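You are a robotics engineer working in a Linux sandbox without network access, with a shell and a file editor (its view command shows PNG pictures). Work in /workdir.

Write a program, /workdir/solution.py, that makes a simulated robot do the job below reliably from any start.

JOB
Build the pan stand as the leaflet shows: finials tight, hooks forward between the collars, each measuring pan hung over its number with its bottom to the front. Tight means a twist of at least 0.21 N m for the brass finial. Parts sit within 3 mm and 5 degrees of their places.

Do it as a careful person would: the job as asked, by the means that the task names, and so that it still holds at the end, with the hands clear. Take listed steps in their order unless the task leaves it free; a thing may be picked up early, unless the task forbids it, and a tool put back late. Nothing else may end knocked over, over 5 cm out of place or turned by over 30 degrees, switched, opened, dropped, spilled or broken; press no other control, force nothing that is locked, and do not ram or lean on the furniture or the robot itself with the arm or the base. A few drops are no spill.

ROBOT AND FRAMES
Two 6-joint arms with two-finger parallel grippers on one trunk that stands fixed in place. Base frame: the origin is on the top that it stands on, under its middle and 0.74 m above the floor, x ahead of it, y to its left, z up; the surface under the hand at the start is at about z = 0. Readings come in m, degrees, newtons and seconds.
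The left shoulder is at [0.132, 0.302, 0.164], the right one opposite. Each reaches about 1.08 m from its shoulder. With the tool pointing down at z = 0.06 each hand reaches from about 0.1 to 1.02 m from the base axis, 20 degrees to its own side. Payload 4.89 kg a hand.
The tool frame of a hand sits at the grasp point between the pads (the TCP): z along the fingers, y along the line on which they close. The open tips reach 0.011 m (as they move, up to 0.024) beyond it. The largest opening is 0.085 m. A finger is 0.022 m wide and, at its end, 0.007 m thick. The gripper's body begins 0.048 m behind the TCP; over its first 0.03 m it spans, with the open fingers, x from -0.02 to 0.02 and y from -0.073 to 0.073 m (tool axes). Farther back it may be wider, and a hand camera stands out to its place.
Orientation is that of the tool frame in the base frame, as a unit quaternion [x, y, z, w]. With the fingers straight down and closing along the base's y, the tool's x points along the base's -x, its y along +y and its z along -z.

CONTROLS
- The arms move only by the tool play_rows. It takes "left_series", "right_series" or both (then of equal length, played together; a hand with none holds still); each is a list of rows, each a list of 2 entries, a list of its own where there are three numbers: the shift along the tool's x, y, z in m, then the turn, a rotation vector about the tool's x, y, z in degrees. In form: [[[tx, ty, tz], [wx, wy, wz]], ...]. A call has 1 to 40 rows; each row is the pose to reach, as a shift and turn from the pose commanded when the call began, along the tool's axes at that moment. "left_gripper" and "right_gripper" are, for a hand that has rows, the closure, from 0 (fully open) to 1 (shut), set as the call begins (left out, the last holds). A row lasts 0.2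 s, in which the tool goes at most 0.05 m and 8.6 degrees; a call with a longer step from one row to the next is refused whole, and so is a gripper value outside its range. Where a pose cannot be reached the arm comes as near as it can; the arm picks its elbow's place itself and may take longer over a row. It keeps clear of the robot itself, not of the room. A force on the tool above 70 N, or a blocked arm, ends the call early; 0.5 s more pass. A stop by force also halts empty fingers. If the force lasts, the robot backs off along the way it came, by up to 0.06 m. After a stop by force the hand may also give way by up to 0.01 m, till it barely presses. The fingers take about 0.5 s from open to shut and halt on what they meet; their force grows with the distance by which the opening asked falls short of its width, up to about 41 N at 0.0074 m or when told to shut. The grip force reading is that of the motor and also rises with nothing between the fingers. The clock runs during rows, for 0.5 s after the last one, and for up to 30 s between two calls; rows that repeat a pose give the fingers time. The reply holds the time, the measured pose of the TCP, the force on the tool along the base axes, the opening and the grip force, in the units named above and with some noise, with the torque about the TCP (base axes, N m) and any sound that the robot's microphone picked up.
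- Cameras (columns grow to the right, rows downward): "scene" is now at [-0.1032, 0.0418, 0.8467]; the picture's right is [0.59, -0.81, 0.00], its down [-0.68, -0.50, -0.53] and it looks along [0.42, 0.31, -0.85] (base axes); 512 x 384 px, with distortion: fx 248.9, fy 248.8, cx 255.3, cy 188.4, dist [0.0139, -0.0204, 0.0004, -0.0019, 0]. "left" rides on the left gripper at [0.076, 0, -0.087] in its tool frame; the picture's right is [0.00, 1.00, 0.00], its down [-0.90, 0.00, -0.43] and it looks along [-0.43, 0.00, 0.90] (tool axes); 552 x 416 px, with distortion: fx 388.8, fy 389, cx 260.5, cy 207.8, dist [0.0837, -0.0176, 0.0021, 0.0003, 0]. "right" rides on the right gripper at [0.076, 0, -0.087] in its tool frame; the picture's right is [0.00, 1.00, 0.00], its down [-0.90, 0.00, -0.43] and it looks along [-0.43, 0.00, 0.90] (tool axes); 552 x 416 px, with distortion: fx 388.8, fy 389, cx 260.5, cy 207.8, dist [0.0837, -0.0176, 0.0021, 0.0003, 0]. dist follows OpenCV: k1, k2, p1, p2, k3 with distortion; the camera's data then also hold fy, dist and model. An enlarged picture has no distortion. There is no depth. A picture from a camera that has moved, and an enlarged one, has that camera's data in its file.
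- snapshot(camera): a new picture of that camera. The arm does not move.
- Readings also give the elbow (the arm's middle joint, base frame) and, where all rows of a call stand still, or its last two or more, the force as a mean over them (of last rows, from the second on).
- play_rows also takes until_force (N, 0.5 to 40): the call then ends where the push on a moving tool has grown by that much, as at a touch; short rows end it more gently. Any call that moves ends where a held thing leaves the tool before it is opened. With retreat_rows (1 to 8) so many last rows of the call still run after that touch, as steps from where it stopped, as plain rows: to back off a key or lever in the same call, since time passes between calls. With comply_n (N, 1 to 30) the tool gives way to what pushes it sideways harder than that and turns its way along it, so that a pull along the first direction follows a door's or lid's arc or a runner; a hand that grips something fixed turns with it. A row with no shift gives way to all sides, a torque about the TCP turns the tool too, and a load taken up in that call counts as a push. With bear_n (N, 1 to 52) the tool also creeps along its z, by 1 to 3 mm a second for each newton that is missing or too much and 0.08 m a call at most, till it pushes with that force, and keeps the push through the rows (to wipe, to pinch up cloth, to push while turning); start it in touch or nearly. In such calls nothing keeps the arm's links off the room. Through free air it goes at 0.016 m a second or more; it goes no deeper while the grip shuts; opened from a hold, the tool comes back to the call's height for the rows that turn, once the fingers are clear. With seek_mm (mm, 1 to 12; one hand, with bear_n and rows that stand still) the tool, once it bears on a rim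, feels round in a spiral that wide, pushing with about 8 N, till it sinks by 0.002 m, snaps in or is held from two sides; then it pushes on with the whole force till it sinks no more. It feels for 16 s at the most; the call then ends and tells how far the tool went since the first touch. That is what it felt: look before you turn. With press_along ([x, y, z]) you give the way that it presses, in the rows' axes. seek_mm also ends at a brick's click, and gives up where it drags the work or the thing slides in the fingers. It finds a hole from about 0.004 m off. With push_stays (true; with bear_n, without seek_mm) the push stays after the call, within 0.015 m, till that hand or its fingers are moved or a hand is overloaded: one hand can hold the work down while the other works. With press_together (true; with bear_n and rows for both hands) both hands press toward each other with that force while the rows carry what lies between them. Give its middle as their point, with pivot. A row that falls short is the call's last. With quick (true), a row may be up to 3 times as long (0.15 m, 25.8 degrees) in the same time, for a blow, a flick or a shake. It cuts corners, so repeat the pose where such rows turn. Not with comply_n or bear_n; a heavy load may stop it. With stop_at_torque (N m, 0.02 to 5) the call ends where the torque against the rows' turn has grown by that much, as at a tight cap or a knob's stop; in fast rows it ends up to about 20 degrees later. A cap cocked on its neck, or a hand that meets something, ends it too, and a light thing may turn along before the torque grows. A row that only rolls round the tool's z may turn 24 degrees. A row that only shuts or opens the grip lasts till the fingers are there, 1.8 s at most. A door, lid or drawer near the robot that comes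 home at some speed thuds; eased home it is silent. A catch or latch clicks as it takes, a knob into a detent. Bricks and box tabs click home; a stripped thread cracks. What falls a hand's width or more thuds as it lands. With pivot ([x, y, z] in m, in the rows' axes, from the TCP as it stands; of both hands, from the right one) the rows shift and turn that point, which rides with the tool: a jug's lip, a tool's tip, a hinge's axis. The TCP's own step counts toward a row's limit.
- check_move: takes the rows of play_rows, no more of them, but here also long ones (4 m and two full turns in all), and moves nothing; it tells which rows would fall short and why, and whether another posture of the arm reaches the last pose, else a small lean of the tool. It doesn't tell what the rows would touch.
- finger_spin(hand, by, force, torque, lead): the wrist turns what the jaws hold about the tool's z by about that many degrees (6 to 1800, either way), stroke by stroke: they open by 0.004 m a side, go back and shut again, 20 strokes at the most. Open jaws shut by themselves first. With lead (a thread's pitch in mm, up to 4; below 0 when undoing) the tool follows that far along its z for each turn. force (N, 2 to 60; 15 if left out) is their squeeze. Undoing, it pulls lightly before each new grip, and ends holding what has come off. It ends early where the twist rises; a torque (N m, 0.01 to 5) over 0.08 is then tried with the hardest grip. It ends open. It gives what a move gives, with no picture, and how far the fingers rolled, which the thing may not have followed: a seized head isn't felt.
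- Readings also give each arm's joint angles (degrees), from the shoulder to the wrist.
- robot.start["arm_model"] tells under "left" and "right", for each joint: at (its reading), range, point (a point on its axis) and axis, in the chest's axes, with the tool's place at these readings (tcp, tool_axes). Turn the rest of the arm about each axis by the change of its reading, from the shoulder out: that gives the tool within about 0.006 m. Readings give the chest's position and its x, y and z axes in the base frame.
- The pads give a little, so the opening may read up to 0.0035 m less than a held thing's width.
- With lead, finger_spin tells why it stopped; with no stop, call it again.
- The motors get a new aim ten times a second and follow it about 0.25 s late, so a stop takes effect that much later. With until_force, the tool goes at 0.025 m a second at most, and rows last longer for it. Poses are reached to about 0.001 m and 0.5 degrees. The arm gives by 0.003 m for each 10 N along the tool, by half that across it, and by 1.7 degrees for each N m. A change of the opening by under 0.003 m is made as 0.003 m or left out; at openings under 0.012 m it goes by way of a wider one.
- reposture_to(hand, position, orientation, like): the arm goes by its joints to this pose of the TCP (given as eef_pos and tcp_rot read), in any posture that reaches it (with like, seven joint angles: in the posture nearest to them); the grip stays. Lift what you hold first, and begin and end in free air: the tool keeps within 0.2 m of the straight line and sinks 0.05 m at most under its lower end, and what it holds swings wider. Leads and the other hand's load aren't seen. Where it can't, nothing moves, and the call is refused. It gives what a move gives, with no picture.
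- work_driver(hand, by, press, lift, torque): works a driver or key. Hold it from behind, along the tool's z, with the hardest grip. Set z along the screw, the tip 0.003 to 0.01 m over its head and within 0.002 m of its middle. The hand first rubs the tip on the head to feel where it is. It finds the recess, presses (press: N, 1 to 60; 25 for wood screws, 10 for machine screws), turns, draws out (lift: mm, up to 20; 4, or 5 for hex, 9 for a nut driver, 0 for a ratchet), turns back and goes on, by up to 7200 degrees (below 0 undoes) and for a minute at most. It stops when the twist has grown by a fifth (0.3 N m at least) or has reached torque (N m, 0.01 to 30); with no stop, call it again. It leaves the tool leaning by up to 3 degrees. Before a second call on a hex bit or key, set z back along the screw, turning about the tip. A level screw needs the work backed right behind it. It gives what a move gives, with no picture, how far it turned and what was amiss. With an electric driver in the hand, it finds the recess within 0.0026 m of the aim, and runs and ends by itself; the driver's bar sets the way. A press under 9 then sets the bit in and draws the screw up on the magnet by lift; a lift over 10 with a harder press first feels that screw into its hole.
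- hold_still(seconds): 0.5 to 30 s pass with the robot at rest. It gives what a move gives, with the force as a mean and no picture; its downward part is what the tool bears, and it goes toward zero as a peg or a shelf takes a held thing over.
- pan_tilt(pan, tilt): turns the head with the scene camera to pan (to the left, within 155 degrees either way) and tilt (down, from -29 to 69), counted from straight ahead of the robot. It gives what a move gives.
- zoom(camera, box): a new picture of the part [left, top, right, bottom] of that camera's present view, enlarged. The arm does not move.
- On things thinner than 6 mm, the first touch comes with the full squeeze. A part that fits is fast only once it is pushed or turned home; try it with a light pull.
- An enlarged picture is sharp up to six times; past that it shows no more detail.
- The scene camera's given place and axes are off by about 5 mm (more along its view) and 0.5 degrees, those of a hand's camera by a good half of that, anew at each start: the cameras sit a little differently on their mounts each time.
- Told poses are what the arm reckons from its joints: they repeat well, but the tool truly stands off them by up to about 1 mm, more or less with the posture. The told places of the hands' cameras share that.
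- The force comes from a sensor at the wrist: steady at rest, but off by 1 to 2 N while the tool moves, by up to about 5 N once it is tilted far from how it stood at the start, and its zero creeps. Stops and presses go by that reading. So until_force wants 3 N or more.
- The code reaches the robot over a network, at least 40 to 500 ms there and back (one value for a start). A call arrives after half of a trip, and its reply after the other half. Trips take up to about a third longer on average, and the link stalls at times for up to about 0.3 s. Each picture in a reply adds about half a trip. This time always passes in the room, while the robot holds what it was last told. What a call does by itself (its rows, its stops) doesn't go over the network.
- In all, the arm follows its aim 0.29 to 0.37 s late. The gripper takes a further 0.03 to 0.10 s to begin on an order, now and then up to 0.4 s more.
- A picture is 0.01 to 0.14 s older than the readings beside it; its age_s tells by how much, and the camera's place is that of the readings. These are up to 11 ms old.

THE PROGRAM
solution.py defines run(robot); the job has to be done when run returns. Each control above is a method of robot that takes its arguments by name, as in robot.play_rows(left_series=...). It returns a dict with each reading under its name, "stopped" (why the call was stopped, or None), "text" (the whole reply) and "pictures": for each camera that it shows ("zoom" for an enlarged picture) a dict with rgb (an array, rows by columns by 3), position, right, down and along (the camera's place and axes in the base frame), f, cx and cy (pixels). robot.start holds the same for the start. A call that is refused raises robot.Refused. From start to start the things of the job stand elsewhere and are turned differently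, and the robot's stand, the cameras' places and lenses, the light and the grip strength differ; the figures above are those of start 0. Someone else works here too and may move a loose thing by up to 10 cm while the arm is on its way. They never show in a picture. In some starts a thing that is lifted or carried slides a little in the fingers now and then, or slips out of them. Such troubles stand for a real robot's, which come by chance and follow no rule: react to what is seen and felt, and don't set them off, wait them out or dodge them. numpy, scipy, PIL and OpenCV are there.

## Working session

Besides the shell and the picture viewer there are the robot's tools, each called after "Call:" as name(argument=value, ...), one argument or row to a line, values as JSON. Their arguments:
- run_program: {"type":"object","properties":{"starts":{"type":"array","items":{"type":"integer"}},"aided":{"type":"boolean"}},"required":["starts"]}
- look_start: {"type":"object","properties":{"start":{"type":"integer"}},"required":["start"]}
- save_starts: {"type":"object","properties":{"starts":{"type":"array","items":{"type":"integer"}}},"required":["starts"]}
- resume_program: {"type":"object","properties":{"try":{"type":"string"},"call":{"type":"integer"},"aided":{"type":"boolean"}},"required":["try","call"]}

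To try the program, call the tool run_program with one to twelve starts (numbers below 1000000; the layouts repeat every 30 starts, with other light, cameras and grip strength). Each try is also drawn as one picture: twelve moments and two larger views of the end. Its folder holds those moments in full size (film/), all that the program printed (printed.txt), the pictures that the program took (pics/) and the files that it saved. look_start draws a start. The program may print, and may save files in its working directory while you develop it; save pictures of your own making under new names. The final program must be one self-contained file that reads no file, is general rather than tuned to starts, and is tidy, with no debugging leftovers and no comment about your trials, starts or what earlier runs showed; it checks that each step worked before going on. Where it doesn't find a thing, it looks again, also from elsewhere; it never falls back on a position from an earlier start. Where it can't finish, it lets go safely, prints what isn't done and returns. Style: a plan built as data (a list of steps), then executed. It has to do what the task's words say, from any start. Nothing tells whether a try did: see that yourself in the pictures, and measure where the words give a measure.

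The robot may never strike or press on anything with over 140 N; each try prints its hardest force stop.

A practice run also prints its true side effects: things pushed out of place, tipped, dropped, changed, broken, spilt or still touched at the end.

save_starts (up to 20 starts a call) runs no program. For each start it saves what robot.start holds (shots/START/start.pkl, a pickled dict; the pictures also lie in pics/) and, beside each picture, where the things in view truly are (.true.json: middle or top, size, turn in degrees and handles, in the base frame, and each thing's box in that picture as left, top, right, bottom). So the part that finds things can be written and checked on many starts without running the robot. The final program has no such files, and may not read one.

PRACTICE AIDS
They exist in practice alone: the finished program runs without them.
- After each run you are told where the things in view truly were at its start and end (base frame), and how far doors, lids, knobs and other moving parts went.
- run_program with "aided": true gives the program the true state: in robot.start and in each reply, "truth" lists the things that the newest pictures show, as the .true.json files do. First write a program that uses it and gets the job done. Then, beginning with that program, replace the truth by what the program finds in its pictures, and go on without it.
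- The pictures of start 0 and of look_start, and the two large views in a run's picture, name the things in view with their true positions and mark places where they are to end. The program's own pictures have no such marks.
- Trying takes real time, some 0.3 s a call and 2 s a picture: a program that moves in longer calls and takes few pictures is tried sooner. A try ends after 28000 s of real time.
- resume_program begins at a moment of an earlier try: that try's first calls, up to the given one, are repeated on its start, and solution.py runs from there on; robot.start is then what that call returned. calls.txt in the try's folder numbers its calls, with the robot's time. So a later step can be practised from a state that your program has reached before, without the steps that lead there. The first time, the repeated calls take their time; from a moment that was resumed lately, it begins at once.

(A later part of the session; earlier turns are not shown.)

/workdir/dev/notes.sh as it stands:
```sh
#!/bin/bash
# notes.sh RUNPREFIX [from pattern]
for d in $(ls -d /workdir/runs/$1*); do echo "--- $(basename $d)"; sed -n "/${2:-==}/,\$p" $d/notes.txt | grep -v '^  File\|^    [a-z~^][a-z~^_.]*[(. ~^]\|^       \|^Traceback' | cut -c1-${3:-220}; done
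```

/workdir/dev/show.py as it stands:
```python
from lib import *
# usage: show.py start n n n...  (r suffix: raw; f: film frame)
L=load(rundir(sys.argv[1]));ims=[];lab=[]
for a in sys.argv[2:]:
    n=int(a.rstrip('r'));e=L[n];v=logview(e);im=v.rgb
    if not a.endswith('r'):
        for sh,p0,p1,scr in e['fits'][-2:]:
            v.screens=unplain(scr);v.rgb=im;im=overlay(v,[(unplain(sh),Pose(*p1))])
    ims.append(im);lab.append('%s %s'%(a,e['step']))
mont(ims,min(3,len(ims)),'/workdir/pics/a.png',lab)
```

Call:
run_program(
  starts=[90,91,92,94,95,96,98,99,100,104,105,106],
)

```text
start 90: the program ran to its end; ended at 1016 s after 346 calls; force stops 0; side effects: none; picture: runs/034_start90/film.png
truly, at the start (base frame, m): limestone foot middle [0.297, 0.41, 0.024], turned 93.0 degrees; square brass post middle [0.299, 0.012, 0.123], turned 91.0 degrees; square brass post middle [0.297, 0.112, 0.123], turned 91.0 degrees; collared brass rail middle [0.488, 0.47, 0.027], turned -92.0 degrees; saddle hook middle [0.414, -0.008, 0.049], turned 91.0 degrees; saddle hook middle [0.413, 0.04, 0.049], turned 91.0 degrees; saddle hook middle [0.412, 0.088, 0.049], turned 91.0 degrees; saddle hook middle [0.411, 0.136, 0.049], turned 91.0 degrees; small measuring pan middle [0.456, 0.8, 0.026], turned -90.0 degrees; large measuring pan middle [0.456, 0.7, 0.029], turned -90.0 degrees; brass finial middle [0.494, 0.015, 0.027], turned 91.0 degrees; brass finial middle [0.511, 0.099, 0.027], turned 2.0 degrees; hook board middle [0.398, 0.064, 0.037], turned 91.0 degrees; pan board middle [0.375, 0.75, 0.006], turned 90.0 degrees; rail board middle [0.474, 0.425, 0.009], turned 86.0 degrees
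truly, at the end (base frame, m): limestone foot middle [0.331, 0.41, 0.024], turned 96.0 degrees; square brass post middle [0.346, 0.251, 0.132], turned 94.0 degrees; collared brass rail middle [0.33, 0.411, 0.228], turned -84.0 degrees; saddle hook middle [0.415, -0.008, 0.049], turned 91.0 degrees; saddle hook middle [0.414, 0.04, 0.049], turned 90.0 degrees; saddle hook middle [0.414, 0.09, 0.049], turned 91.0 degrees; tiny measuring pan middle [0.298, 0.7, 0.024], turned -90.0 degrees; large measuring pan middle [0.456, 0.7, 0.029], turned -90.0 degrees; brass finial middle [0.345, 0.251, 0.25], turned 63.0 degrees; hook board middle [0.4, 0.064, 0.037], turned 91.0 degrees; rail board middle [0.474, 0.425, 0.009], turned 86.0 degrees
hook 2 | Not done: hook 2, hook 3, hook 4, 25 ml pan, 40 ml pan, 60 ml pan, 80 ml pan
END clock 1016 real 762 calls 346 pics 121

start 91: the program ran to its end; ended at 902 s after 346 calls; force stops 0; side effects: none; picture: runs/034_start91/film.png
truly, at the start (base frame, m): limestone foot middle [0.29, 0.423, 0.024], turned 90.0 degrees; square brass post middle [0.285, 0.035, 0.123], turned 90.0 degrees; square brass post middle [0.285, 0.135, 0.123], turned 90.0 degrees; collared brass rail middle [0.463, 0.393, 0.026], turned 76.0 degrees; saddle hook middle [0.399, 0.013, 0.049], turned 90.0 degrees; saddle hook middle [0.399, 0.061, 0.049], turned 90.0 degrees; saddle hook middle [0.399, 0.109, 0.049], turned 90.0 degrees; saddle hook middle [0.399, 0.157, 0.049], turned 90.0 degrees; small measuring pan middle [0.456, 0.8, 0.026], turned -90.0 degrees; large measuring pan middle [0.456, 0.7, 0.029], turned -90.0 degrees; brass finial middle [0.48, 0.035, 0.027], turned 90.0 degrees; brass finial middle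 [0.479, 0.146, 0.027], turned -44.0 degrees; hook board middle [0.385, 0.085, 0.037], turned 90.0 degrees; rail board middle [0.478, 0.425, 0.009], turned 90.0 degrees; pan board middle [0.375, 0.75, 0.006], turned 90.0 degrees
truly, at the end (base frame, m): limestone foot middle [0.346, 0.424, 0.024], turned 92.0 degrees; square brass post middle [0.353, 0.264, 0.132], turned 91.0 degrees; collared brass rail middle [0.347, 0.423, 0.228], turned 92.0 degrees; saddle hook middle [0.401, 0.114, 0.049], turned 90.0 degrees; saddle hook middle [0.366, 0.316, 0.212], turned 92.0 degrees; tiny measuring pan middle [0.298, 0.7, 0.024], turned -90.0 degrees; large measuring pan middle [0.456, 0.7, 0.029], turned -90.0 degrees; brass finial middle [0.353, 0.264, 0.25], turned 61.0 degrees; hook board middle [0.386, 0.085, 0.037], turned 90.0 degrees; rail board middle [0.478, 0.425, 0.009], turned 90.0 degrees
hook 2 | Not done: hook 2, hook 3, hook 4, 25 ml pan, 40 ml pan, 60 ml pan, 80 ml pan
END clock 902 real 701 calls 346 pics 111

start 92: the program ran to its end; ended at 611 s after 202 calls; force stops 0; side effects: none; picture: runs/034_start92/film.png
truly, at the start (base frame, m): limestone foot middle [0.281, 0.524, 0.024], turned 97.0 degrees; square brass post middle [0.287, 0.134, 0.123], turned 90.0 degrees; collared brass rail middle [0.47, 0.52, 0.025], turned 90.0 degrees; saddle hook middle [0.401, 0.112, 0.049], turned 90.0 degrees; saddle hook middle [0.401, 0.16, 0.049], turned 90.0 degrees; saddle hook middle [0.401, 0.208, 0.049], turned 90.0 degrees; tiny measuring pan middle [0.298, 0.8, 0.024], turned -90.0 degrees; small measuring pan middle [0.456, 0.9, 0.026], turned -90.0 degrees; large measuring pan middle [0.456, 0.8, 0.029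], turned -90.0 degrees; brass finial middle [0.493, 0.146, 0.027], turned 14.0 degrees; brass finial middle [0.481, 0.235, 0.027], turned 90.0 degrees; rail board middle [0.47, 0.52, 0.009], turned 90.0 degrees; hook board middle [0.386, 0.184, 0.037], turned 90.0 degrees; pan board middle [0.375, 0.85, 0.006], turned 90.0 degrees
truly, at the end (base frame, m): limestone foot middle [0.329, 0.524, 0.024], turned 98.0 degrees; square brass post middle [0.306, 0.682, 0.132], turned 98.0 degrees; square brass post middle [0.353, 0.366, 0.132], turned 97.0 degrees; collared brass rail middle [0.329, 0.523, 0.228], turned 98.0 degrees; saddle hook middle [0.401, 0.112, 0.049], turned 90.0 degrees; saddle hook middle [0.401, 0.16, 0.049], turned 90.0 degrees; saddle hook middle [0.401, 0.208, 0.049], turned 90.0 degrees; brass finial middle [0.44, 0.61, 0.028], turned 115.0 degrees; rail board middle [0.47, 0.52, 0.009], turned 90.0 degrees; pan board middle [0.375, 0.85, 0.006], turned 90.0 degrees
finial 2 |    SLIP finial 2 hand [421.1 630.5 254. ] mm [ 179.77    0.23 -179.89] deg part [421.2 630.4 227.8] mm [-0.23 -0.23 -0.11] deg from [476.1 133.8  12. ] mm [0. 0. 0.] deg
END clock 611 real 442 calls 202 pics 68

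start 94: the program ran to its end; ended at 1237 s after 470 calls; force stops 0; side effects: none; picture: runs/034_start94/film.png
truly, at the start (base frame, m): limestone foot middle [0.299, 0.421, 0.024], turned 91.0 degrees; square brass post middle [0.292, 0.013, 0.123], turned 90.0 degrees; square brass post middle [0.292, 0.113, 0.123], turned 90.0 degrees; collared brass rail middle [0.446, 0.486, 0.025], turned -103.0 degrees; saddle hook middle [0.406, -0.009, 0.049], turned 90.0 degrees; saddle hook middle [0.407, 0.039, 0.049], turned 90.0 degrees; saddle hook middle [0.407, 0.087, 0.049], turned 90.0 degrees; saddle hook middle [0.407, 0.135, 0.049], turned 90.0 degrees; tiny measuring pan middle [0.3, 0.705, 0.024], turned -92.0 degrees; small measuring pan middle [0.462, 0.798, 0.026], turned -92.0 degrees; medium measuring pan middle [0.304, 0.805, 0.028], turned -92.0 degrees; large measuring pan middle [0.458, 0.698, 0.029], turned -92.0 degrees; brass finial middle [0.495, 0.03, 0.027], turned 156.0 degrees; brass finial middle [0.476, 0.124, 0.027], turned 44.0 degrees; hook board middle [0.392, 0.063, 0.037], turned 90.0 degrees; pan board middle [0.379, 0.752, 0.006], turned 88.0 degrees
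truly, at the end (base frame, m): limestone foot middle [0.348, 0.404, 0.024], turned 90.0 degrees; square brass post middle [0.348, 0.564, 0.132], turned 88.0 degrees; square brass post middle [0.348, 0.244, 0.132], turned 89.0 degrees; collared brass rail middle [0.348, 0.404, 0.228], turned -90.0 degrees; saddle hook middle [0.361, 0.514, 0.211], turned 90.0 degrees; saddle hook middle [0.362, 0.441, 0.211], turned 90.0 degrees; saddle hook middle [0.362, 0.368, 0.211], turned 90.0 degrees; saddle hook middle [0.362, 0.297, 0.211], turned 90.0 degrees; tiny measuring pan middle [0.371, 0.296, 0.143], turned -90.0 degrees; small measuring pan middle [0.37, 0.368, 0.139], turned -90.0 degrees; medium measuring pan middle [0.369, 0.442, 0.136], turned -90.0 degrees; large measuring pan middle [0.369, 0.514, 0.133], turned -90.0 degrees; brass finial middle [0.348, 0.244, 0.25], turned 128.0 degrees; rail board middle [0.46, 0.418, 0.009], turned 88.0 degrees; pan board middle [0.379, 0.752, 0.006], turned 88.0 degrees
80 ml pan |    refit 80 ml pan [158] 0.61  [-2.1 -1.7 -8.8] mm [ 1.   -2.86 -0.65] deg
END clock 1236 real 897 calls 470 pics 159

start 95: the program ran to its end; ended at 1043 s after 418 calls; force stops 0; side effects: none; picture: runs/034_start95/film.png
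truly, at the start (base frame, m): limestone foot middle [0.286, 0.417, 0.024], turned 94.0 degrees; square brass post middle [0.297, 0.022, 0.123], turned 95.0 degrees; square brass post middle [0.289, 0.122, 0.123], turned 95.0 degrees; collared brass rail middle [0.418, 0.451, 0.009], turned 90.0 degrees; saddle hook middle [0.413, 0.01, 0.049], turned 95.0 degrees; saddle hook middle [0.409, 0.058, 0.049], turned 95.0 degrees; saddle hook middle [0.405, 0.106, 0.049], turned 95.0 degrees; saddle hook middle [0.401, 0.154, 0.049], turned 95.0 degrees; tiny measuring pan middle [0.298, 0.7, 0.024], turned -90.0 degrees; small measuring pan middle [0.456, 0.8, 0.026], turned -90.0 degrees; large measuring pan middle [0.456, 0.7, 0.029], turned -90.0 degrees; brass finial middle [0.492, 0.039, 0.027], turned 95.0 degrees; brass finial middle [0.483, 0.138, 0.027], turned 95.0 degrees; rail board middle [0.47, 0.42, 0.009], turned 90.0 degrees; hook board middle [0.393, 0.081, 0.037], turned 95.0 degrees; pan board middle [0.375, 0.75, 0.006], turned 90.0 degrees
truly, at the end (base frame, m): limestone foot middle [0.343, 0.417, 0.024], turned 95.0 degrees; square brass post middle [0.356, 0.257, 0.132], turned 93.0 degrees; collared brass rail middle [0.348, 0.417, 0.228], turned 93.0 degrees; saddle hook middle [0.338, 0.156, 0.019], turned -177.0 degrees; saddle hook middle [0.368, 0.31, 0.212], turned 94.0 degrees; brass finial middle [0.356, 0.257, 0.25], turned 67.0 degrees; hook board middle [0.393, 0.081, 0.037], turned 95.0 degrees; rail board middle [0.474, 0.428, 0.009], turned 90.0 degrees
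hook 2 | Not done: hook 2, hook 3, hook 4, 25 ml pan, 40 ml pan, 60 ml pan, 80 ml pan
END clock 1043 real 754 calls 418 pics 134

start 96: the program ran to its end; ended at 1060 s after 406 calls; force stops 0; side effects: none; picture: runs/034_start96/film.png
truly, at the start (base frame, m): limestone foot middle [0.298, 0.464, 0.024], turned 92.0 degrees; square brass post middle [0.298, 0.065, 0.123], turned 95.0 degrees; square brass post middle [0.29, 0.164, 0.123], turned 95.0 degrees; collared brass rail middle [0.452, 0.494, 0.024], turned -102.0 degrees; saddle hook middle [0.414, 0.052, 0.049], turned 95.0 degrees; saddle hook middle [0.41, 0.1, 0.049], turned 95.0 degrees; saddle hook middle [0.406, 0.147, 0.049], turned 95.0 degrees; saddle hook middle [0.402, 0.195, 0.049], turned 95.0 degrees; tiny measuring pan middle [0.298, 0.75, 0.024], turned -90.0 degrees; small measuring pan middle [0.456, 0.85, 0.026], turned -90.0 degrees; medium measuring pan middle [0.298, 0.85, 0.028], turned -90.0 degrees; large measuring pan middle [0.456, 0.75, 0.029], turned -90.0 degrees; brass finial middle [0.492, 0.08, 0.027], turned 95.0 degrees; brass finial middle [0.484, 0.18, 0.027], turned 95.0 degrees; hook board middle [0.394, 0.122, 0.037], turned 95.0 degrees; pan board middle [0.375, 0.8, 0.006], turned 90.0 degrees
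truly, at the end (base frame, m): limestone foot middle [0.339, 0.464, 0.024], turned 94.0 degrees; square brass post middle [0.327, 0.623, 0.132], turned 93.0 degrees; square brass post middle [0.351, 0.304, 0.132], turned 93.0 degrees; collared brass rail middle [0.34, 0.463, 0.228], turned -86.0 degrees; saddle hook middle [0.345, 0.572, 0.211], turned 94.0 degrees; saddle hook middle [0.35, 0.501, 0.211], turned 94.0 degrees; saddle hook middle [0.356, 0.429, 0.211], turned 94.0 degrees; saddle hook middle [0.361, 0.357, 0.211], turned 94.0 degrees; tiny measuring pan middle [0.369, 0.358, 0.143], turned -85.0 degrees; small measuring pan middle [0.364, 0.429, 0.139], turned -86.0 degrees; medium measuring pan middle [0.358, 0.502, 0.136], turned -86.0 degrees; large measuring pan middle [0.352, 0.573, 0.132], turned -86.0 degrees; brass finial middle [0.352, 0.304, 0.25], turned 66.0 degrees; brass finial middle [0.328, 0.623, 0.25], turned 68.0 degrees; rail board middle [0.474, 0.472, 0.009], turned 91.0 degrees; pan board middle [0.375, 0.8, 0.006], turned 90.0 degrees
80 ml pan |    refit 80 ml pan [140] 0.58  [-1.7 -0.9 -7.9] mm [ 0.69 -3.41 -0.39] deg
END clock 1060 real 755 calls 406 pics 141

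start 98: the program ran to its end; ended at 470 s after 281 calls; force stops 0; side effects: none; picture: runs/034_start98/film.png
truly, at the start (base frame, m): limestone foot middle [0.279, 0.408, 0.024], turned 88.0 degrees; square brass post middle [0.288, 0.012, 0.123], turned 88.0 degrees; square brass post middle [0.291, 0.112, 0.123], turned 88.0 degrees; collared brass rail middle [0.445, 0.446, 0.027], turned 104.0 degrees; saddle hook middle [0.401, -0.014, 0.049], turned 88.0 degrees; saddle hook middle [0.403, 0.034, 0.049], turned 88.0 degrees; saddle hook middle [0.404, 0.082, 0.049], turned 88.0 degrees; saddle hook middle [0.406, 0.13, 0.049], turned 88.0 degrees; tiny measuring pan middle [0.298, 0.7, 0.024], turned -90.0 degrees; small measuring pan middle [0.456, 0.8, 0.026], turned -90.0 degrees; large measuring pan middle [0.456, 0.7, 0.029], turned -90.0 degrees; brass finial middle [0.483, 0.006, 0.027], turned 88.0 degrees; brass finial middle [0.486, 0.106, 0.027], turned 88.0 degrees; hook board middle [0.389, 0.059, 0.037], turned 88.0 degrees; rail board middle [0.444, 0.419, 0.009], turned 89.0 degrees; pan board middle [0.375, 0.75, 0.006], turned 90.0 degrees
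truly, at the end (base frame, m): limestone foot middle [0.358, 0.407, 0.024], turned 89.0 degrees; square brass post middle [0.307, 0.03, 0.048], turned 108.0 degrees; square brass post middle [0.355, 0.247, 0.132], turned 89.0 degrees; collared brass rail middle [0.464, 0.418, 0.025], turned 88.0 degrees; saddle hook middle [0.407, 0.024, 0.049], turned 88.0 degrees; saddle hook middle [0.409, 0.072, 0.049], turned 88.0 degrees; saddle hook middle [0.41, 0.12, 0.049], turned 88.0 degrees; saddle hook middle [0.412, 0.185, 0.049], turned 90.0 degrees; brass finial middle [0.488, 0.04, 0.027], turned 88.0 degrees; brass finial middle [0.491, 0.142, 0.027], turned 88.0 degrees; hook board middle [0.395, 0.096, 0.037], turned 88.0 degrees
post 2 | Not done: post 2, rail, finial 1, finial 2, hook 1, hook 2, hook 3, hook 4, 25 ml pan, 40 ml pan, 60 ml pan, 80 ml pan
END clock 470 real 392 calls 281 pics 106

start 99: the program ran to its end; ended at 746 s after 204 calls; force stops 0; side effects: none; picture: runs/034_start99/film.png
truly, at the start (base frame, m): limestone foot middle [0.299, 0.471, 0.024], turned 93.0 degrees; square brass post middle [0.309, 0.077, 0.123], turned 84.0 degrees; square brass post middle [0.32, 0.176, 0.123], turned 84.0 degrees; collared brass rail middle [0.481, 0.451, 0.027], turned 80.0 degrees; saddle hook middle [0.421, 0.043, 0.049], turned 84.0 degrees; saddle hook middle [0.426, 0.091, 0.049], turned 84.0 degrees; saddle hook middle [0.431, 0.139, 0.049], turned 84.0 degrees; saddle hook middle [0.436, 0.186, 0.049], turned 84.0 degrees; tiny measuring pan middle [0.303, 0.755, 0.024], turned -90.0 degrees; small measuring pan middle [0.461, 0.856, 0.026], turned -90.0 degrees; medium measuring pan middle [0.303,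 0.855, 0.028], turned -90.0 degrees; large measuring pan middle [0.461, 0.756, 0.029], turned -90.0 degrees; brass finial middle [0.517, 0.039, 0.027], turned 74.0 degrees; brass finial middle [0.528, 0.166, 0.027], turned 112.0 degrees; pan board middle [0.38, 0.805, 0.006], turned 90.0 degrees; hook board middle [0.414, 0.116, 0.037], turned 84.0 degrees
truly, at the end (base frame, m): limestone foot middle [0.355, 0.471, 0.024], turned 93.0 degrees; square brass post middle [0.347, 0.631, 0.132], turned 91.0 degrees; square brass post middle [0.363, 0.311, 0.132], turned 91.0 degrees; collared brass rail middle [0.355, 0.472, 0.228], turned 93.0 degrees; saddle hook middle [0.421, 0.043, 0.049], turned 84.0 degrees; saddle hook middle [0.426, 0.091, 0.049], turned 84.0 degrees; saddle hook middle [0.431, 0.139, 0.049], turned 84.0 degrees; saddle hook middle [0.374, 0.368, 0.22], turned 83.0 degrees; tiny measuring pan middle [0.303, 0.755, 0.024], turned -90.0 degrees; small measuring pan middle [0.461, 0.856, 0.026], turned -90.0 degrees; medium measuring pan middle [0.303, 0.855, 0.028], turned -90.0 degrees; large measuring pan middle [0.461, 0.756, 0.029], turned -90.0 degrees; brass finial middle [0.363, 0.311, 0.25], turned 48.0 degrees; brass finial middle [0.347, 0.631, 0.25], turned 85.0 degrees; rail board middle [0.499, 0.476, 0.009], turned 83.0 degrees; hook board middle [0.414, 0.116, 0.037], turned 84.0 degrees
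hook 1 | Not done: hook 1, hook 2, hook 3, hook 4, 25 ml pan, 40 ml pan, 60 ml pan, 80 ml pan
END clock 745 real 546 calls 204 pics 73

start 100: the program ran to its end; ended at 920 s after 343 calls; force stops 0; side effects: none; picture: runs/034_start100/film.png
truly, at the start (base frame, m): limestone foot middle [0.293, 0.409, 0.024], turned 86.0 degrees; square brass post middle [0.285, 0.035, 0.123], turned 90.0 degrees; square brass post middle [0.285, 0.135, 0.123], turned 90.0 degrees; collared brass rail middle [0.435, 0.485, 0.022], turned -83.0 degrees; saddle hook middle [0.399, 0.013, 0.049], turned 90.0 degrees; saddle hook middle [0.399, 0.061, 0.049], turned 90.0 degrees; saddle hook middle [0.399, 0.109, 0.049], turned 90.0 degrees; saddle hook middle [0.399, 0.157, 0.049], turned 90.0 degrees; large measuring pan middle [0.456, 0.7, 0.029], turned -90.0 degrees; brass finial middle [0.48, 0.035, 0.027], turned 90.0 degrees; brass finial middle [0.48, 0.135, 0.027], turned 90.0 degrees; hook board middle [0.385, 0.085, 0.037], turned 90.0 degrees; rail board middle [0.47, 0.42, 0.009], turned 90.0 degrees; pan board middle [0.375, 0.75, 0.006], turned 90.0 degrees
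truly, at the end (base frame, m): limestone foot middle [0.348, 0.405, 0.024], turned 89.0 degrees; square brass post middle [0.351, 0.565, 0.132], turned 88.0 degrees; square brass post middle [0.346, 0.245, 0.132], turned 88.0 degrees; collared brass rail middle [0.348, 0.405, 0.228], turned -91.0 degrees; saddle hook middle [0.399, 0.013, 0.049], turned 90.0 degrees; saddle hook middle [0.399, 0.061, 0.049], turned 90.0 degrees; saddle hook middle [0.363, 0.369, 0.212], turned 88.0 degrees; saddle hook middle [0.361, 0.297, 0.212], turned 89.0 degrees; brass finial middle [0.346, 0.245, 0.25], turned 66.0 degrees; rail board middle [0.47, 0.42, 0.009], turned 90.0 degrees; hook board middle [0.384, 0.085, 0.037], turned 90.0 degrees
hook 2 | Not done: hook 2, hook 3, hook 4, 25 ml pan, 40 ml pan, 60 ml pan, 80 ml pan
END clock 920 real 663 calls 343 pics 111

start 104: the program ran to its end; ended at 1101 s after 424 calls; force stops 0; side effects: none; picture: runs/034_start104/film.png
truly, at the start (base frame, m): limestone foot middle [0.273, 0.463, 0.024], turned 85.0 degrees; square brass post middle [0.297, 0.071, 0.123], turned 93.0 degrees; square brass post middle [0.291, 0.171, 0.123], turned 93.0 degrees; collared brass rail middle [0.47, 0.433, 0.025], turned 60.0 degrees; saddle hook middle [0.412, 0.055, 0.049], turned 93.0 degrees; saddle hook middle [0.409, 0.103, 0.049], turned 93.0 degrees; saddle hook middle [0.407, 0.151, 0.049], turned 93.0 degrees; saddle hook middle [0.404, 0.199, 0.049], turned 93.0 degrees; small measuring pan middle [0.455, 0.864, 0.026], turned -86.0 degrees; large measuring pan middle [0.462, 0.764, 0.029], turned -86.0 degrees; brass finial middle [0.491, 0.081, 0.027], turned 93.0 degrees; brass finial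 middle [0.486, 0.181, 0.027], turned 93.0 degrees; rail board middle [0.465, 0.473, 0.009], turned 83.0 degrees; hook board middle [0.394, 0.126, 0.037], turned 93.0 degrees; pan board middle [0.377, 0.808, 0.006], turned 94.0 degrees
truly, at the end (base frame, m): limestone foot middle [0.36, 0.465, 0.024], turned 86.0 degrees; square brass post middle [0.372, 0.625, 0.132], turned 84.0 degrees; square brass post middle [0.348, 0.306, 0.132], turned 84.0 degrees; collared brass rail middle [0.36, 0.466, 0.228], turned 86.0 degrees; saddle hook middle [0.382, 0.573, 0.211], turned 86.0 degrees; saddle hook middle [0.376, 0.501, 0.211], turned 86.0 degrees; saddle hook middle [0.371, 0.429, 0.211], turned 86.0 degrees; saddle hook middle [0.366, 0.358, 0.211], turned 86.0 degrees; tiny measuring pan middle [0.373, 0.357, 0.143], turned -94.0 degrees; small measuring pan middle [0.379, 0.429, 0.139], turned -94.0 degrees; medium measuring pan middle [0.384, 0.5, 0.136], turned -94.0 degrees; large measuring pan middle [0.39, 0.573, 0.133], turned -93.0 degrees; brass finial middle [0.349, 0.306, 0.25], turned 66.0 degrees; brass finial middle [0.373, 0.624, 0.25], turned 73.0 degrees; rail board middle [0.475, 0.472, 0.009], turned 83.0 degrees; pan board middle [0.377, 0.808, 0.006], turned 94.0 degrees
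80 ml pan |    refit 80 ml pan [144] 0.57  [-1.1 -1.8 -7.5] mm [ 0.3  -2.6   1.11] deg
END clock 1101 real 782 calls 424 pics 145

start 105: the program ran to its end; ended at 767 s after 236 calls; force stops 0; side effects: none; picture: runs/034_start105/film.png
truly, at the start (base frame, m): limestone foot middle [0.267, 0.522, 0.024], turned 90.0 degrees; square brass post middle [0.28, 0.125, 0.123], turned 87.0 degrees; square brass post middle [0.285, 0.225, 0.123], turned 87.0 degrees; collared brass rail middle [0.459, 0.517, 0.025], turned 95.0 degrees; saddle hook middle [0.393, 0.097, 0.049], turned 87.0 degrees; saddle hook middle [0.396, 0.145, 0.049], turned 87.0 degrees; saddle hook middle [0.398, 0.193, 0.049], turned 87.0 degrees; saddle hook middle [0.401, 0.241, 0.049], turned 87.0 degrees; small measuring pan middle [0.459, 0.923, 0.026], turned -89.0 degrees; large measuring pan middle [0.46, 0.823, 0.029], turned -89.0 degrees; brass finial middle [0.451, 0.129, 0.027], turned 19.0 degrees; brass finial middle [0.464, 0.227, 0.027], turned 4.0 degrees; rail board middle [0.459, 0.517, 0.009], turned 95.0 degrees; hook board middle [0.383, 0.17, 0.037], turned 87.0 degrees
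truly, at the end (base frame, m): limestone foot middle [0.338, 0.528, 0.024], turned 95.0 degrees; square brass post middle [0.325, 0.687, 0.132], turned 93.0 degrees; square brass post middle [0.351, 0.368, 0.132], turned 93.0 degrees; collared brass rail middle [0.337, 0.528, 0.228], turned 95.0 degrees; saddle hook middle [0.394, 0.097, 0.049], turned 87.0 degrees; saddle hook middle [0.397, 0.145, 0.049], turned 87.0 degrees; saddle hook middle [0.4, 0.193, 0.049], turned 87.0 degrees; saddle hook middle [0.541, 0.531, 0.007], turned -43.0 degrees; tiny measuring pan middle [0.302, 0.821, 0.024], turned -89.0 degrees; medium measuring pan middle [0.301, 0.921, 0.028], turned -89.0 degrees; large measuring pan middle [0.46, 0.823, 0.029], turned -89.0 degrees; brass finial middle [0.351, 0.368, 0.25], turned -8.0 degrees; rail board middle [0.459, 0.517, 0.009], turned 95.0 degrees; hook board middle [0.384, 0.17, 0.037], turned 87.0 degrees
hook 1 |    SLIP hook 4 hand [426.  401.5 269.8] mm [ 94.11 -27.42 179.92] deg part [425.7 406.3 250.8] mm [ 4.07 -0.08 -0.58] deg from [387.7 239.1  81.2] mm [ 0.01 -1.14 -0.08] deg
END clock 767 real 584 calls 236 pics 77

start 106: the program ran to its end; ended at 186 s after 55 calls; force stops 0; side effects: none; picture: runs/034_start106/film.png
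truly, at the start (base frame, m): limestone foot middle [0.247, 0.568, 0.024], turned 90.0 degrees; square brass post middle [0.234, 0.185, 0.123], turned 87.0 degrees; square brass post middle [0.239, 0.285, 0.123], turned 87.0 degrees; collared brass rail middle [0.457, 0.572, 0.025], turned 85.0 degrees; saddle hook middle [0.347, 0.158, 0.049], turned 87.0 degrees; saddle hook middle [0.35, 0.206, 0.049], turned 87.0 degrees; saddle hook middle [0.352, 0.254, 0.049], turned 87.0 degrees; saddle hook middle [0.354, 0.302, 0.049], turned 87.0 degrees; small measuring pan middle [0.412, 0.965, 0.026], turned -92.0 degrees; large measuring pan middle [0.408, 0.865, 0.029], turned -92.0 degrees; brass finial middle [0.429, 0.176, 0.027], turned 87.0 degrees; brass finial middle [0.433, 0.276, 0.027], turned 87.0 degrees; hook board middle [0.336, 0.23, 0.037], turned 87.0 degrees; rail board middle [0.457, 0.572, 0.009], turned 85.0 degrees
truly, at the end (base frame, m): limestone foot middle [0.247, 0.568, 0.024], turned 90.0 degrees; square brass post middle [0.234, 0.185, 0.123], turned 87.0 degrees; square brass post middle [0.239, 0.285, 0.123], turned 87.0 degrees; collared brass rail middle [0.457, 0.572, 0.025], turned 85.0 degrees; tiny measuring pan middle [0.25, 0.871, 0.024], turned -92.0 degrees; small measuring pan middle [0.412, 0.965, 0.026], turned -92.0 degrees; medium measuring pan middle [0.254, 0.971, 0.028], turned -92.0 degrees; large measuring pan middle [0.408, 0.865, 0.029], turned -92.0 degrees; brass finial middle [0.429, 0.176, 0.027], turned 87.0 degrees; brass finial middle [0.433, 0.276, 0.027], turned 87.0 degrees; rail board middle [0.457, 0.572, 0.009], turned 85.0 degrees; pan board middle [0.329, 0.918, 0.006], turned 88.0 degrees
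finding the parts | Not done: finding the parts, calibrating the camera, choosing a site, clearing the site, foot, post 1, foot, post 2, rail, finial 1, finial 2, hook 1, hook 2, hook 3, hook 4, 25 ml pan, 40 ml pan, 60 
END clock 186 real 250 calls 55 pics 24
```

```bash
cd /workdir; grep -h "peck" runs/034_*/notes.txt | cut -c1-90; for s in 90 91; do dev/notes.sh 034_start$s "== 13" 150 | grep -v "^     \[" | head -42; done
```

```text
   peck [0. 0. 0.] -0.2 9.3 [-0.5 -1.1 -0.1]
   peck [-1.2  0.   0. ] 0.0 -0.1 [-0.1 -1.2  1. ]
   peck [0. 0. 0.] 0.37 9.4 [-0.1 -0.6  1.3]
   peck [-1.2  0.   0. ] 0.0 -2.5 [-0.6 -0.3  5.4]
   peck [0. 0. 0.] -0.07 -0.7 [ 0.4 -0.1 -0.8]
   peck [0. 0. 0.] -0.02 -1.0 [-0.6  0.1 -1.9]
   peck [0. 0. 0.] -0.04 -1.8 [-0.4 -0.9 -1. ]
   peck [0. 0. 0.] -0.01 0.0 [ 0.1 -0.5 -1.7]
   peck [0. 0. 0.] 0.08 22.0 [-0.9  1.6 -2.1]
   peck [-1.2  0.   0. ] -0.44 8.8 [-1.6  2.5 -1.9]
   peck [1.2 0.  0. ] 0.0 -1.2 [-1.   2.2 -0.6]
   peck [0. 0. 0.] 0.03 22.0 [-0.2  0.  -5.8]
   peck [-1.2  0.   0. ] -0.03 22.0 [-0.9  0.3 -4.9]
   peck [1.2 0.  0. ] -0.74 10.9 [-0.2 -0.1 -3.7]
   peck [-0.6     1.0392  0.    ] 0.0 10.9 [-0.7 -0.4 -5.2]
   peck [-0.6    -1.0392  0.    ] 0.0 11.0 [-0.4 -0.5 -5.2]
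   peck [0.6    1.0392 0.    ] 0.0 10.9 [-0.6 -0.6 -4.9]
   peck [ 0.6    -1.0392  0.    ] 0.0 11.2 [-0.1 -0.5 -4.9]
   peck [-1.8     1.0392  0.    ] 0.0 11.0 [-0.9 -0.9 -5.1]
   peck [-1.8    -1.0392  0.    ] 0.0 10.9 [-0.6 -0.5 -4.7]
   peck [1.8    1.0392 0.    ] 0.0 -0.2 [-0.3 -1.  -4.7]
   peck [0. 0. 0.] 0.01 -1.5 [ 0.3 -0.3 -0.9]
   peck [0. 0. 0.] 0.07 -0.3 [ 0.  -0.1 -0.9]
--- 034_start90
== 13 hook 1 #178 t=695
   refit hook 4 [63] 0.55  [0.3 0.1 0. ] mm [-0.49 -0.05 -0.07] deg
   refit hook 4 [64] 0.60  [ 0.  -1.3 -0. ] mm [ 0.84 -1.16 -0.05] deg
   refit hook 4 [63, 64] 0.56  [-0.  0.  0.] mm [ 0.44 -0.13 -0.01] deg
   inspect 68 [0.25 0.27 0.32 0.15 0.25] [0. 0. 0.] mm [0. 0. 0.] deg
hook 1: the hook 4 is not in the fingers as it should be
== 13 hook 1 #192 t=723
   inspect 72 [0.2  0.22 0.33 0.16 0.33] [ -0.2  -0.9 -11.4] mm [-0.42 -0.01 -7.08] deg
   refit rail [69, 70, 71, 72] 0.58  [-0.5 -0.1  0. ] mm [0.1 0.  0. ] deg
   #202 play_rows | stopped in row 6 (left hand): touch
   short 0.010020035026213125 [-0.1 -0.3 -1.1]
hook 1: the hook 4 does not go over the rail
== 13 hook 1 #207 t=755
   refit hook 4 [73] 0.67  [0.6 3.4 0. ] mm [-1.05 -0.38 -0.07] deg
   refit hook 4 [74] 0.63  [-0.1 -0.9 -0. ] mm [ 0.95 -0.36 -0.02] deg
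   refit hook 4 [73, 74] 0.59  [ 0.   0.1 -0. ] mm [0.55 0.14 0.09] deg
   inspect 78 [0.28 0.71 0.15 0.14 0.71] [-0.3 -0.9 -3.9] mm [-0.3   0.01 -7.18] deg
   refit rail [75, 76, 77, 78] 0.54  [0.3 0.1 0. ] mm [-0.05  0.    0.  ] deg
   #225 play_rows | stopped in row 5 (left hand): touch
   short 0.014202895513967362 [-0.6  0.1  0.3]
hook 1: the hook 4 does not go over the rail
== 13 hook 1 #226 t=788
   inspect 82 [0.87 0.43 0.33 0.24 0.87] [0.  0.1 0. ] mm [ 0.14 -0.01 -0.11] deg
   refit rail [79, 80, 81, 82] 0.60  [0.  0.2 0. ] mm [0.03 0.   0.  ] deg
   #236 play_rows | stopped in row 5 (left hand): touch
   short 0.01406577249844615 [-1.1 -0.6  0.5]
hook 1: the hook 4 does not go over the rail
   #239 play_rows | stopped in row 19 (left hand): touch
== 13 hook 1 #241 t=818
   refit hook 4 [83] 0.48  [ 0.4  1.8 -0. ] mm [-0.13  0.04  0.01] deg
   refit hook 4 [84] 0.51  [-0.2 -1.2  0. ] mm [ 0.76 -0.04  0.04] deg
   refit hook 4 [83, 84] 0.43  [ 0.2  0.1 -0. ] mm [0.61 0.14 0.09] deg
   inspect 88 [0.19 0.87 0.13 0.09 0.87] [-0.  -0.9 -4.4] mm [-0.1   0.   -7.27] deg
   refit rail [85, 86, 87, 88] 0.56  [-0.  -0.4  0. ] mm [-0.01  0.    0.  ] deg
   short -0.0051908450798876515 [-0.2 -2.4  1.2]
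   refit rail [89] 0.62  [-0.4  0.   0. ] mm [0.01 0.   0.  ] deg
   refit hook 4 [90] 0.40  [0.3 0.5 0. ] mm [-0.83  0.12 -0.  ] deg
== 14 hook 2 #263 t=854
   refit hook 3 [91] 0.60  [1.4 0.  0. ] mm [-0.95 -0.07 -0.07] deg
   refit hook 3 [92] 0.63  [ 0.2 -0.8 -0. ] mm [ 0.91 -0.16  0.04] deg
   refit hook 3 [91, 92] 0.63  [-0.  0.  0.] mm [ 0.28 -0.86  0.1 ] deg
--- 034_start91
== 13 hook 1 #213 t=686
   refit hook 4 [73] 0.65  [0.2 0.1 0. ] mm [-0.99 -0.23 -0.1 ] deg
   refit hook 4 [74] 0.68  [ 0.2 -1.  -0. ] mm [ 1.01 -0.91  0.07] deg
   refit hook 4 [73, 74] 0.68  [-0.3  0.   0. ] mm [ 0.32 -0.35  0.09] deg
   inspect 78 [0.35 0.17 0.42 0.34 0.35] [-0.2  0.2 -0.1] mm [-0.01 -0.02  1.31] deg
   refit rail [75, 76, 77, 78] 0.63  [ 0.1 -2.2  0. ] mm [-0.01  0.    0.  ] deg
   #232 play_rows | stopped in row 9 (left hand): touch
   short 0.00034366056467619033 [-0.3 -1.6  2.2]
   refit rail [79] 0.69  [-0.2  0.2  0. ] mm [0.06 0.   0.  ] deg
   refit hook 4 [80] 0.74  [0.3 0.8 0. ] mm [-1.03 -0.01 -0.09] deg
== 14 hook 2 #236 t=723
   refit hook 3 [81] 0.66  [0.3 0.1 0. ] mm [-1.01 -0.13 -0.11] deg
   refit hook 3 [82] 0.67  [-0.  -0.7 -0. ] mm [ 0.61 -1.    0.03] deg
   refit hook 3 [81, 82] 0.70  [-0.2  0.   0. ] mm [ 0.31 -0.31  0.06] deg
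   inspect 86 [0.34 0.93 0.71 0.54 0.93] [ 0.  -0.9 -5.4] mm [ 0.09  0.03 -6.41] deg
   refit rail [83, 84, 85, 86] 0.61  [-0.1 -0.1  0. ] mm [-0.  0.  0.] deg
   #254 play_rows | stopped in row 4 (left hand): touch
   short 0.015550051737053011 [ 0.5 -1.7  1. ]
hook 2: the hook 3 does not go over the rail
== 14 hook 2 #255 t=754
   inspect 90 [0.9  0.33 0.37 0.28 0.9 ] [-0.  -0.3  0. ] mm [-0.33 -0.   -0.45] deg
   refit rail [87, 88, 89, 90] 0.64  [0.5 0.4 0. ] mm [0.06 0.   0.  ] deg
   #265 play_rows | stopped in row 7 (left hand): touch
   short 0.006513322346332756 [ 0.8 -1.8  1.5]
hook 2: the hook 3 does not go over the rail
== 14 hook 2 #271 t=783
   refit hook 3 [91] 0.71  [ 0.6  2.6 -0. ] mm [-1.26 -0.31 -0.22] deg
   refit hook 3 [92] 0.62  [ 0.1 -1.4  0. ] mm [ 1.2  -0.01 -0.07] deg
   refit hook 3 [91, 92] 0.51  [-0.1  0.1  0. ] mm [ 0.34  0.3  -0.08] deg
   inspect 96 [0.92 0.93 0.89 0.15 0.92] [ 0.3 -1.4  0.6] mm [ 0.45  0.02 -6.88] deg
   refit rail [93, 94, 95, 96] 0.62  [-0.7 -0.6  0. ] mm [-0.22  0.    0.  ] deg
   #290 play_rows | stopped in row 4 (left hand): touch
   short 0.01707965158104488 [ 0.3 -2.1  2. ]
hook 2: the hook 3 does not go over the rail
== 14 hook 2 #291 t=812
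   inspect 100 [0.93 0.93 0.92 0.33 0.93] [-0.1  0.   0. ] mm [-0.06  0.02 -0.07] deg
   refit rail [97, 98, 99, 100] 0.68  [0.5 0.6 0. ] mm [0.21 0.   0.  ] deg
   #302 play_rows | stopped in row 4 (left hand): touch
   short 0.016466952039737054 [ 0.3 -1.3  1.3]
hook 2: the hook 3 does not go over the rail
   #308 play_rows | stopped in row 16 (left hand): touch
```

```bash
cd /workdir/dev && python3 show.py 034_start91 82 85r 86r 77r 78r 96r
```

```text
(no output)
```

View /workdir/pics/a.png

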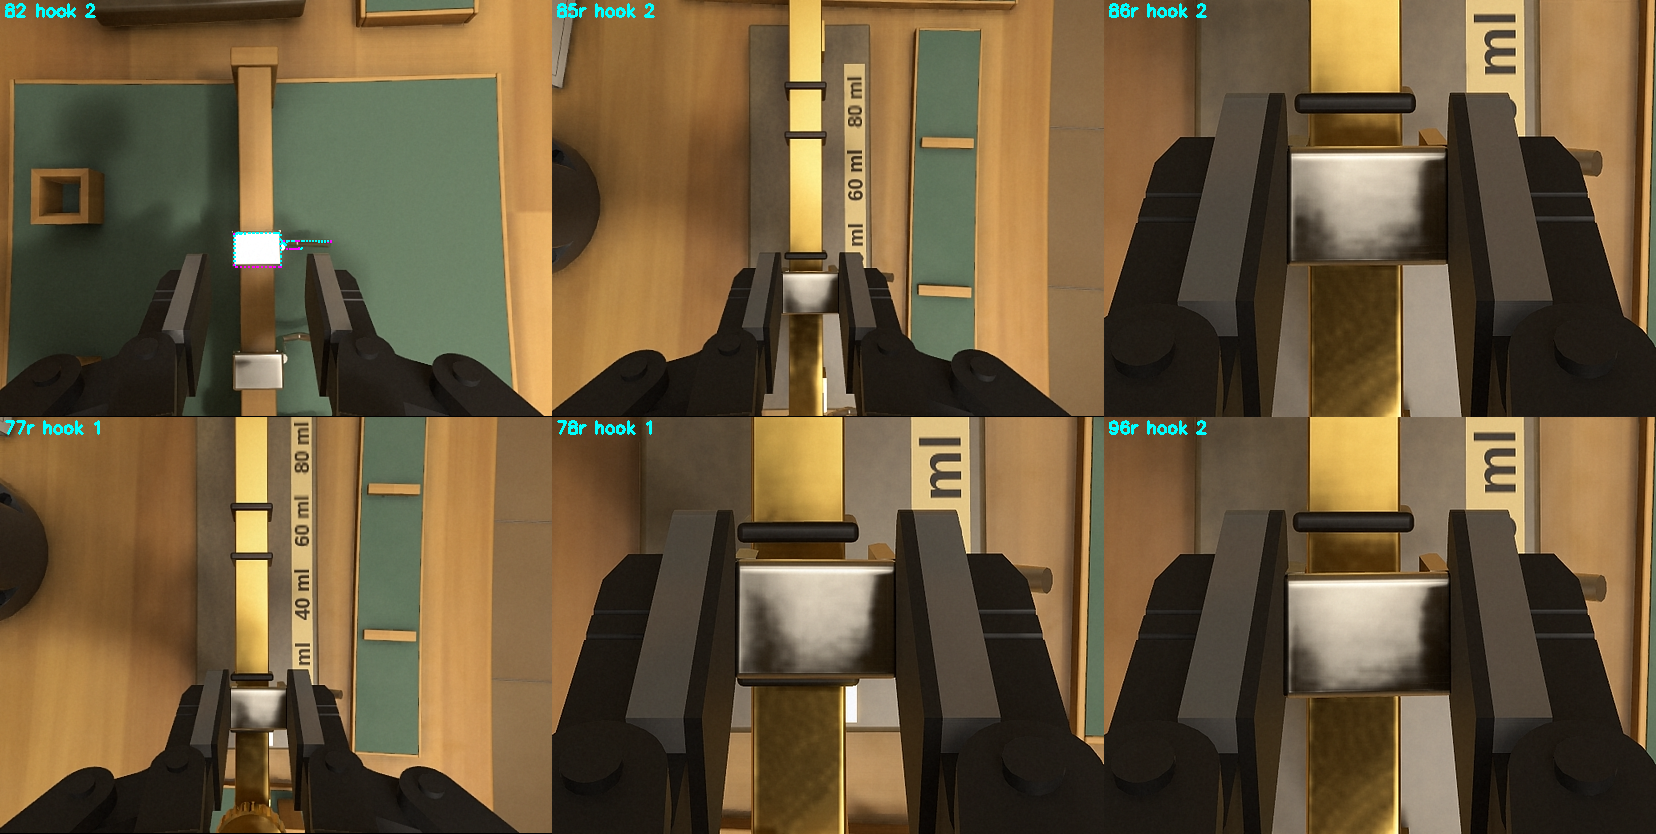

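```bash
cd /workdir && for s in 90 91 94 95 96 99 100 104 105; do echo "-- $s $(grep -h mount runs/034_start$s/notes.txt | head -1 | sed 's/.*wall/wall/')"; sed -n '/== 13/,/== 17/p' runs/034_start$s/notes.txt | grep "inspect\|short\|^hook" | cut -c1-110 | awk '/inspect/{printf "\n%s",$0;next}{printf " | %s",substr($0,1,20)}' | head -9; echo; done
```

```text
-- 90 wall -0.24599999999999983 mount [-0.  -3.  -0.9] mm [ 0.26 -0.11 -0.01] deg

   inspect 68 [0.25 0.27 0.32 0.15 0.25] [0. 0. 0.] mm [0. 0. 0.] deg | hook 1: the hook 4 i
   inspect 72 [0.2  0.22 0.33 0.16 0.33] [ -0.2  -0.9 -11.4] mm [-0.42 -0.01 -7.08] deg |    short 0.010020035 | hook 1: the hook 4 d
   inspect 78 [0.28 0.71 0.15 0.14 0.71] [-0.3 -0.9 -3.9] mm [-0.3   0.01 -7.18] deg |    short 0.014202895 | hook 1: the hook 4 d
   inspect 82 [0.87 0.43 0.33 0.24 0.87] [0.  0.1 0. ] mm [ 0.14 -0.01 -0.11] deg |    short 0.014065772 | hook 1: the hook 4 d
   inspect 88 [0.19 0.87 0.13 0.09 0.87] [-0.  -0.9 -4.4] mm [-0.1   0.   -7.27] deg |    short -0.00519084
   inspect 96 [0.25 0.2  0.26 0.14 0.25] [0. 0. 0.] mm [0. 0. 0.] deg | hook 2: the hook 3 i
   inspect 100 [0.22 0.24 0.27 0.14 0.22] [0. 0. 0.] mm [0. 0. 0.] deg | hook 2: the hook 3 i
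   inspect 106 [0.26 0.21 0.23 0.16 0.26] [0. 0. 0.] mm [0. 0. 0.] deg | hook 2: the hook 3 i

-- 91 wall -0.23599999999999982 mount [ 1.  -0.8  0.3] mm [0.07 0.05 0.33] deg

   inspect 78 [0.35 0.17 0.42 0.34 0.35] [-0.2  0.2 -0.1] mm [-0.01 -0.02  1.31] deg |    short 0.000343660
   inspect 86 [0.34 0.93 0.71 0.54 0.93] [ 0.  -0.9 -5.4] mm [ 0.09  0.03 -6.41] deg |    short 0.015550051 | hook 2: the hook 3 d
   inspect 90 [0.9  0.33 0.37 0.28 0.9 ] [-0.  -0.3  0. ] mm [-0.33 -0.   -0.45] deg |    short 0.006513322 | hook 2: the hook 3 d
   inspect 96 [0.92 0.93 0.89 0.15 0.92] [ 0.3 -1.4  0.6] mm [ 0.45  0.02 -6.88] deg |    short 0.017079651 | hook 2: the hook 3 d
   inspect 100 [0.93 0.93 0.92 0.33 0.93] [-0.1  0.   0. ] mm [-0.06  0.02 -0.07] deg |    short 0.016466952 | hook 2: the hook 3 d
   inspect 106 [0.37 0.92 0.92 0.91 0.92] [ 0.1 -0.9 -5.1] mm [ 0.24  0.02 -6.38] deg |    short 0.012946783 | hook 2: the hook 3 d
   inspect 110 [0.94 0.63 0.38 0.22 0.94] [-0.1  0.  -0. ] mm [ 0.03  0.02 -0.01] deg |    short 0.012185517 | hook 2: the hook 3 d
-- 94 wall -0.23199999999999982 mount [-0.2  3.2  0. ] mm [-0.14  0.07  0.1 ] deg

   inspect 76 [0.23 0.23 0.42 0.22 0.42] [ -0.1  -1.5 -11.8] mm [ 0.03  0.05 -4.81] deg |    short -7.26282494
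   inspect 84 [0.33 0.9  0.83 0.15 0.9 ] [ 0.3 -1.3 -5.2] mm [ 0.46  0.01 -4.92] deg |    short 0.016245837 | hook 2: the hook 3 d
   inspect 88 [0.89 0.81 0.83 0.27 0.89] [-0.  -0.1  0. ] mm [-0.09  0.01 -0.38] deg |    short 0.008476348 | hook 2: the hook 3 d
   inspect 94 [0.89 0.91 0.45 0.33 0.89] [ 0.  -1.3  0.5] mm [ 0.03 -0.   -5.23] deg |    short 0.008569973 | hook 2: the hook 3 d
   inspect 98 [0.92 0.91 0.89 0.3  0.92] [ 0.1  0.  -0. ] mm [ 0.07 -0.01  0.  ] deg |    short 0.010714402 | hook 2: the hook 3 d
   inspect 104 [0.27 0.89 0.24 0.24 0.89] [ 0.5 -1.3 -3.9] mm [ 0.58 -0.02 -4.87] deg |    short -0.00471285
   inspect 112 [0.78 0.93 0.74 0.78 0.93] [ 0.1 -1.  -4.2] mm [ 0.06 -0.01  1.98] deg |    short -0.00367951
   inspect 120 [0.78 0.91 0.72 0.45 0.91] [ 0.  -0.7 -4.3] mm [0.17 0.   1.41] deg |    short -0.00347160
-- 95 wall -0.23599999999999982 mount [ 1.2 -1.4 -3.8] mm [-0.13  0.22  0.39] deg

   inspect 116 [0.2  0.78 0.32 0.77 0.78] [-0.1  0.1 -5.5] mm [-0.16 -0.01 -6.11] deg |    short -0.00166252
   inspect 124 [0.23 0.21 0.21 0.41 0.41] [ -0.2  -1.1 -12.4] mm [-0.29  0.05 -5.97] deg |    short 0.007981691 | hook 2: the hook 3 d
   inspect 128 [0.33 0.28 0.17 0.18 0.33] [-0.3 -0.1  0. ] mm [-0.13  0.06 -0.15] deg |    short 0.007391816 | hook 2: the hook 3 d | hook 2: no room to t | hook 2: no room to t | hook 2: no room to t | hook 2: no room to t
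-- 96 wall -0.24199999999999983 mount [1.  2.7 5.5] mm [-0.12  0.23 -0.01] deg

   inspect 78 [0.35 0.91 0.28 0.26 0.91] [ 0.2 -1.3 -4.6] mm [ 0.38 -0.   -5.4 ] deg |    short -0.00386008
   inspect 86 [0.86 0.86 0.24 0.24 0.86] [ 0.1 -1.1 -0.1] mm [ 0.19 -0.02  1.42] deg |    short 0.000167887
   inspect 94 [0.86 0.91 0.81 0.26 0.86] [ 0.3 -0.5 -0.1] mm [ 0.55 -0.07  1.67] deg |    short 0.000234017
   inspect 102 [0.75 0.88 0.56 0.76 0.88] [-0.  -1.2 -4.2] mm [ 0.11 -0.    0.8 ] deg |    short -0.00333964
-- 99 wall -0.22799999999999981 mount [ 1.2 -0.7 -1.7] mm [-0.19 -0.17  0.01] deg

   inspect 68 [0.23 0.18 0.43 0.17 0.43] [ -0.2  -1.2 -11. ] mm [ 0.41  0.06 -6.04] deg |    short 0.001732559 | hook 1: the hook 4 h | hook 1: no room to t | hook 1: no room to t | hook 1: no room to t | hook 1: no room to t | hook 1: no room to t
-- 100 wall -0.23399999999999982 mount [-2.2 -1.9 -3.7] mm [ 0.08 -0.04  0.18] deg

   inspect 76 [0.31 0.21 0.17 0.27 0.31] [ 0.4  0.  -0.1] mm [-0.07 -0.11  1.89] deg |    short 0.000149100
   inspect 84 [0.21 0.81 0.15 0.21 0.81] [-0.1 -0.4 -4.8] mm [-0.38  0.05 -6.71] deg |    short 0.006236517 | hook 2: the hook 3 d
   inspect 88 [0.84 0.25 0.24 0.16 0.84] [-0.  0. -0.] mm [-0.45 -0.    0.08] deg |    short 0.007342279 | hook 2: the hook 3 d
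   inspect 94 [0.53 0.57 0.22 0.15 0.53] [0.  1.6 0.1] mm [-0.14  0.    0.94] deg | hook 2: the rail is 
   inspect 98 [0.54 0.53 0.21 0.19 0.54] [ 0.   0.1 -0. ] mm [-0.03 -0.   -0.02] deg |    short 0.012017235 | hook 2: the hook 3 d | hook 2: the hook 3 w | hook 2: the hook 3 w
-- 104 wall -0.23599999999999982 mount [-0.1 -0.   3.9] mm [-0.18 -0.09  0.25] deg

   inspect 82 [0.7  0.84 0.76 0.76 0.84] [-0.  -0.5 -4.9] mm [0.01 0.   0.15] deg |    short -0.00338833
   inspect 90 [0.77 0.87 0.77 0.77 0.87] [ 0.  -0.9 -4.1] mm [0.18 0.   0.06] deg |    short -0.00390416
   inspect 98 [0.76 0.88 0.77 0.81 0.88] [-0.  -1.2 -3.9] mm [-0.14  0.01 -0.01] deg |    short -0.00363627
   inspect 106 [0.77 0.93 0.25 0.87 0.93] [-0.  -1.8 -4.3] mm [-0.01  0.01 -0.01] deg |    short -0.00342372
-- 105 wall -0.23799999999999982 mount [ 2.2 -0.7 -0. ] mm [ 0.25 -0.15  0.32] deg

   inspect 70 [0.3  0.91 0.53 0.49 0.91] [-0.1 -0.6 -4.2] mm [-0.12  0.01 -6.06] deg |    short 0.016014367 | hook 1: the hook 4 d
   inspect 74 [0.88 0.86 0.32 0.15 0.88] [-0.1 -0.2  0. ] mm [-0.18  0.02 -0.21] deg |    short 0.008431987 | hook 1: the hook 4 d
   inspect 76 [] [0. 0. 0.] mm [0. 0. 0.] deg | hook 1: what was hel
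```

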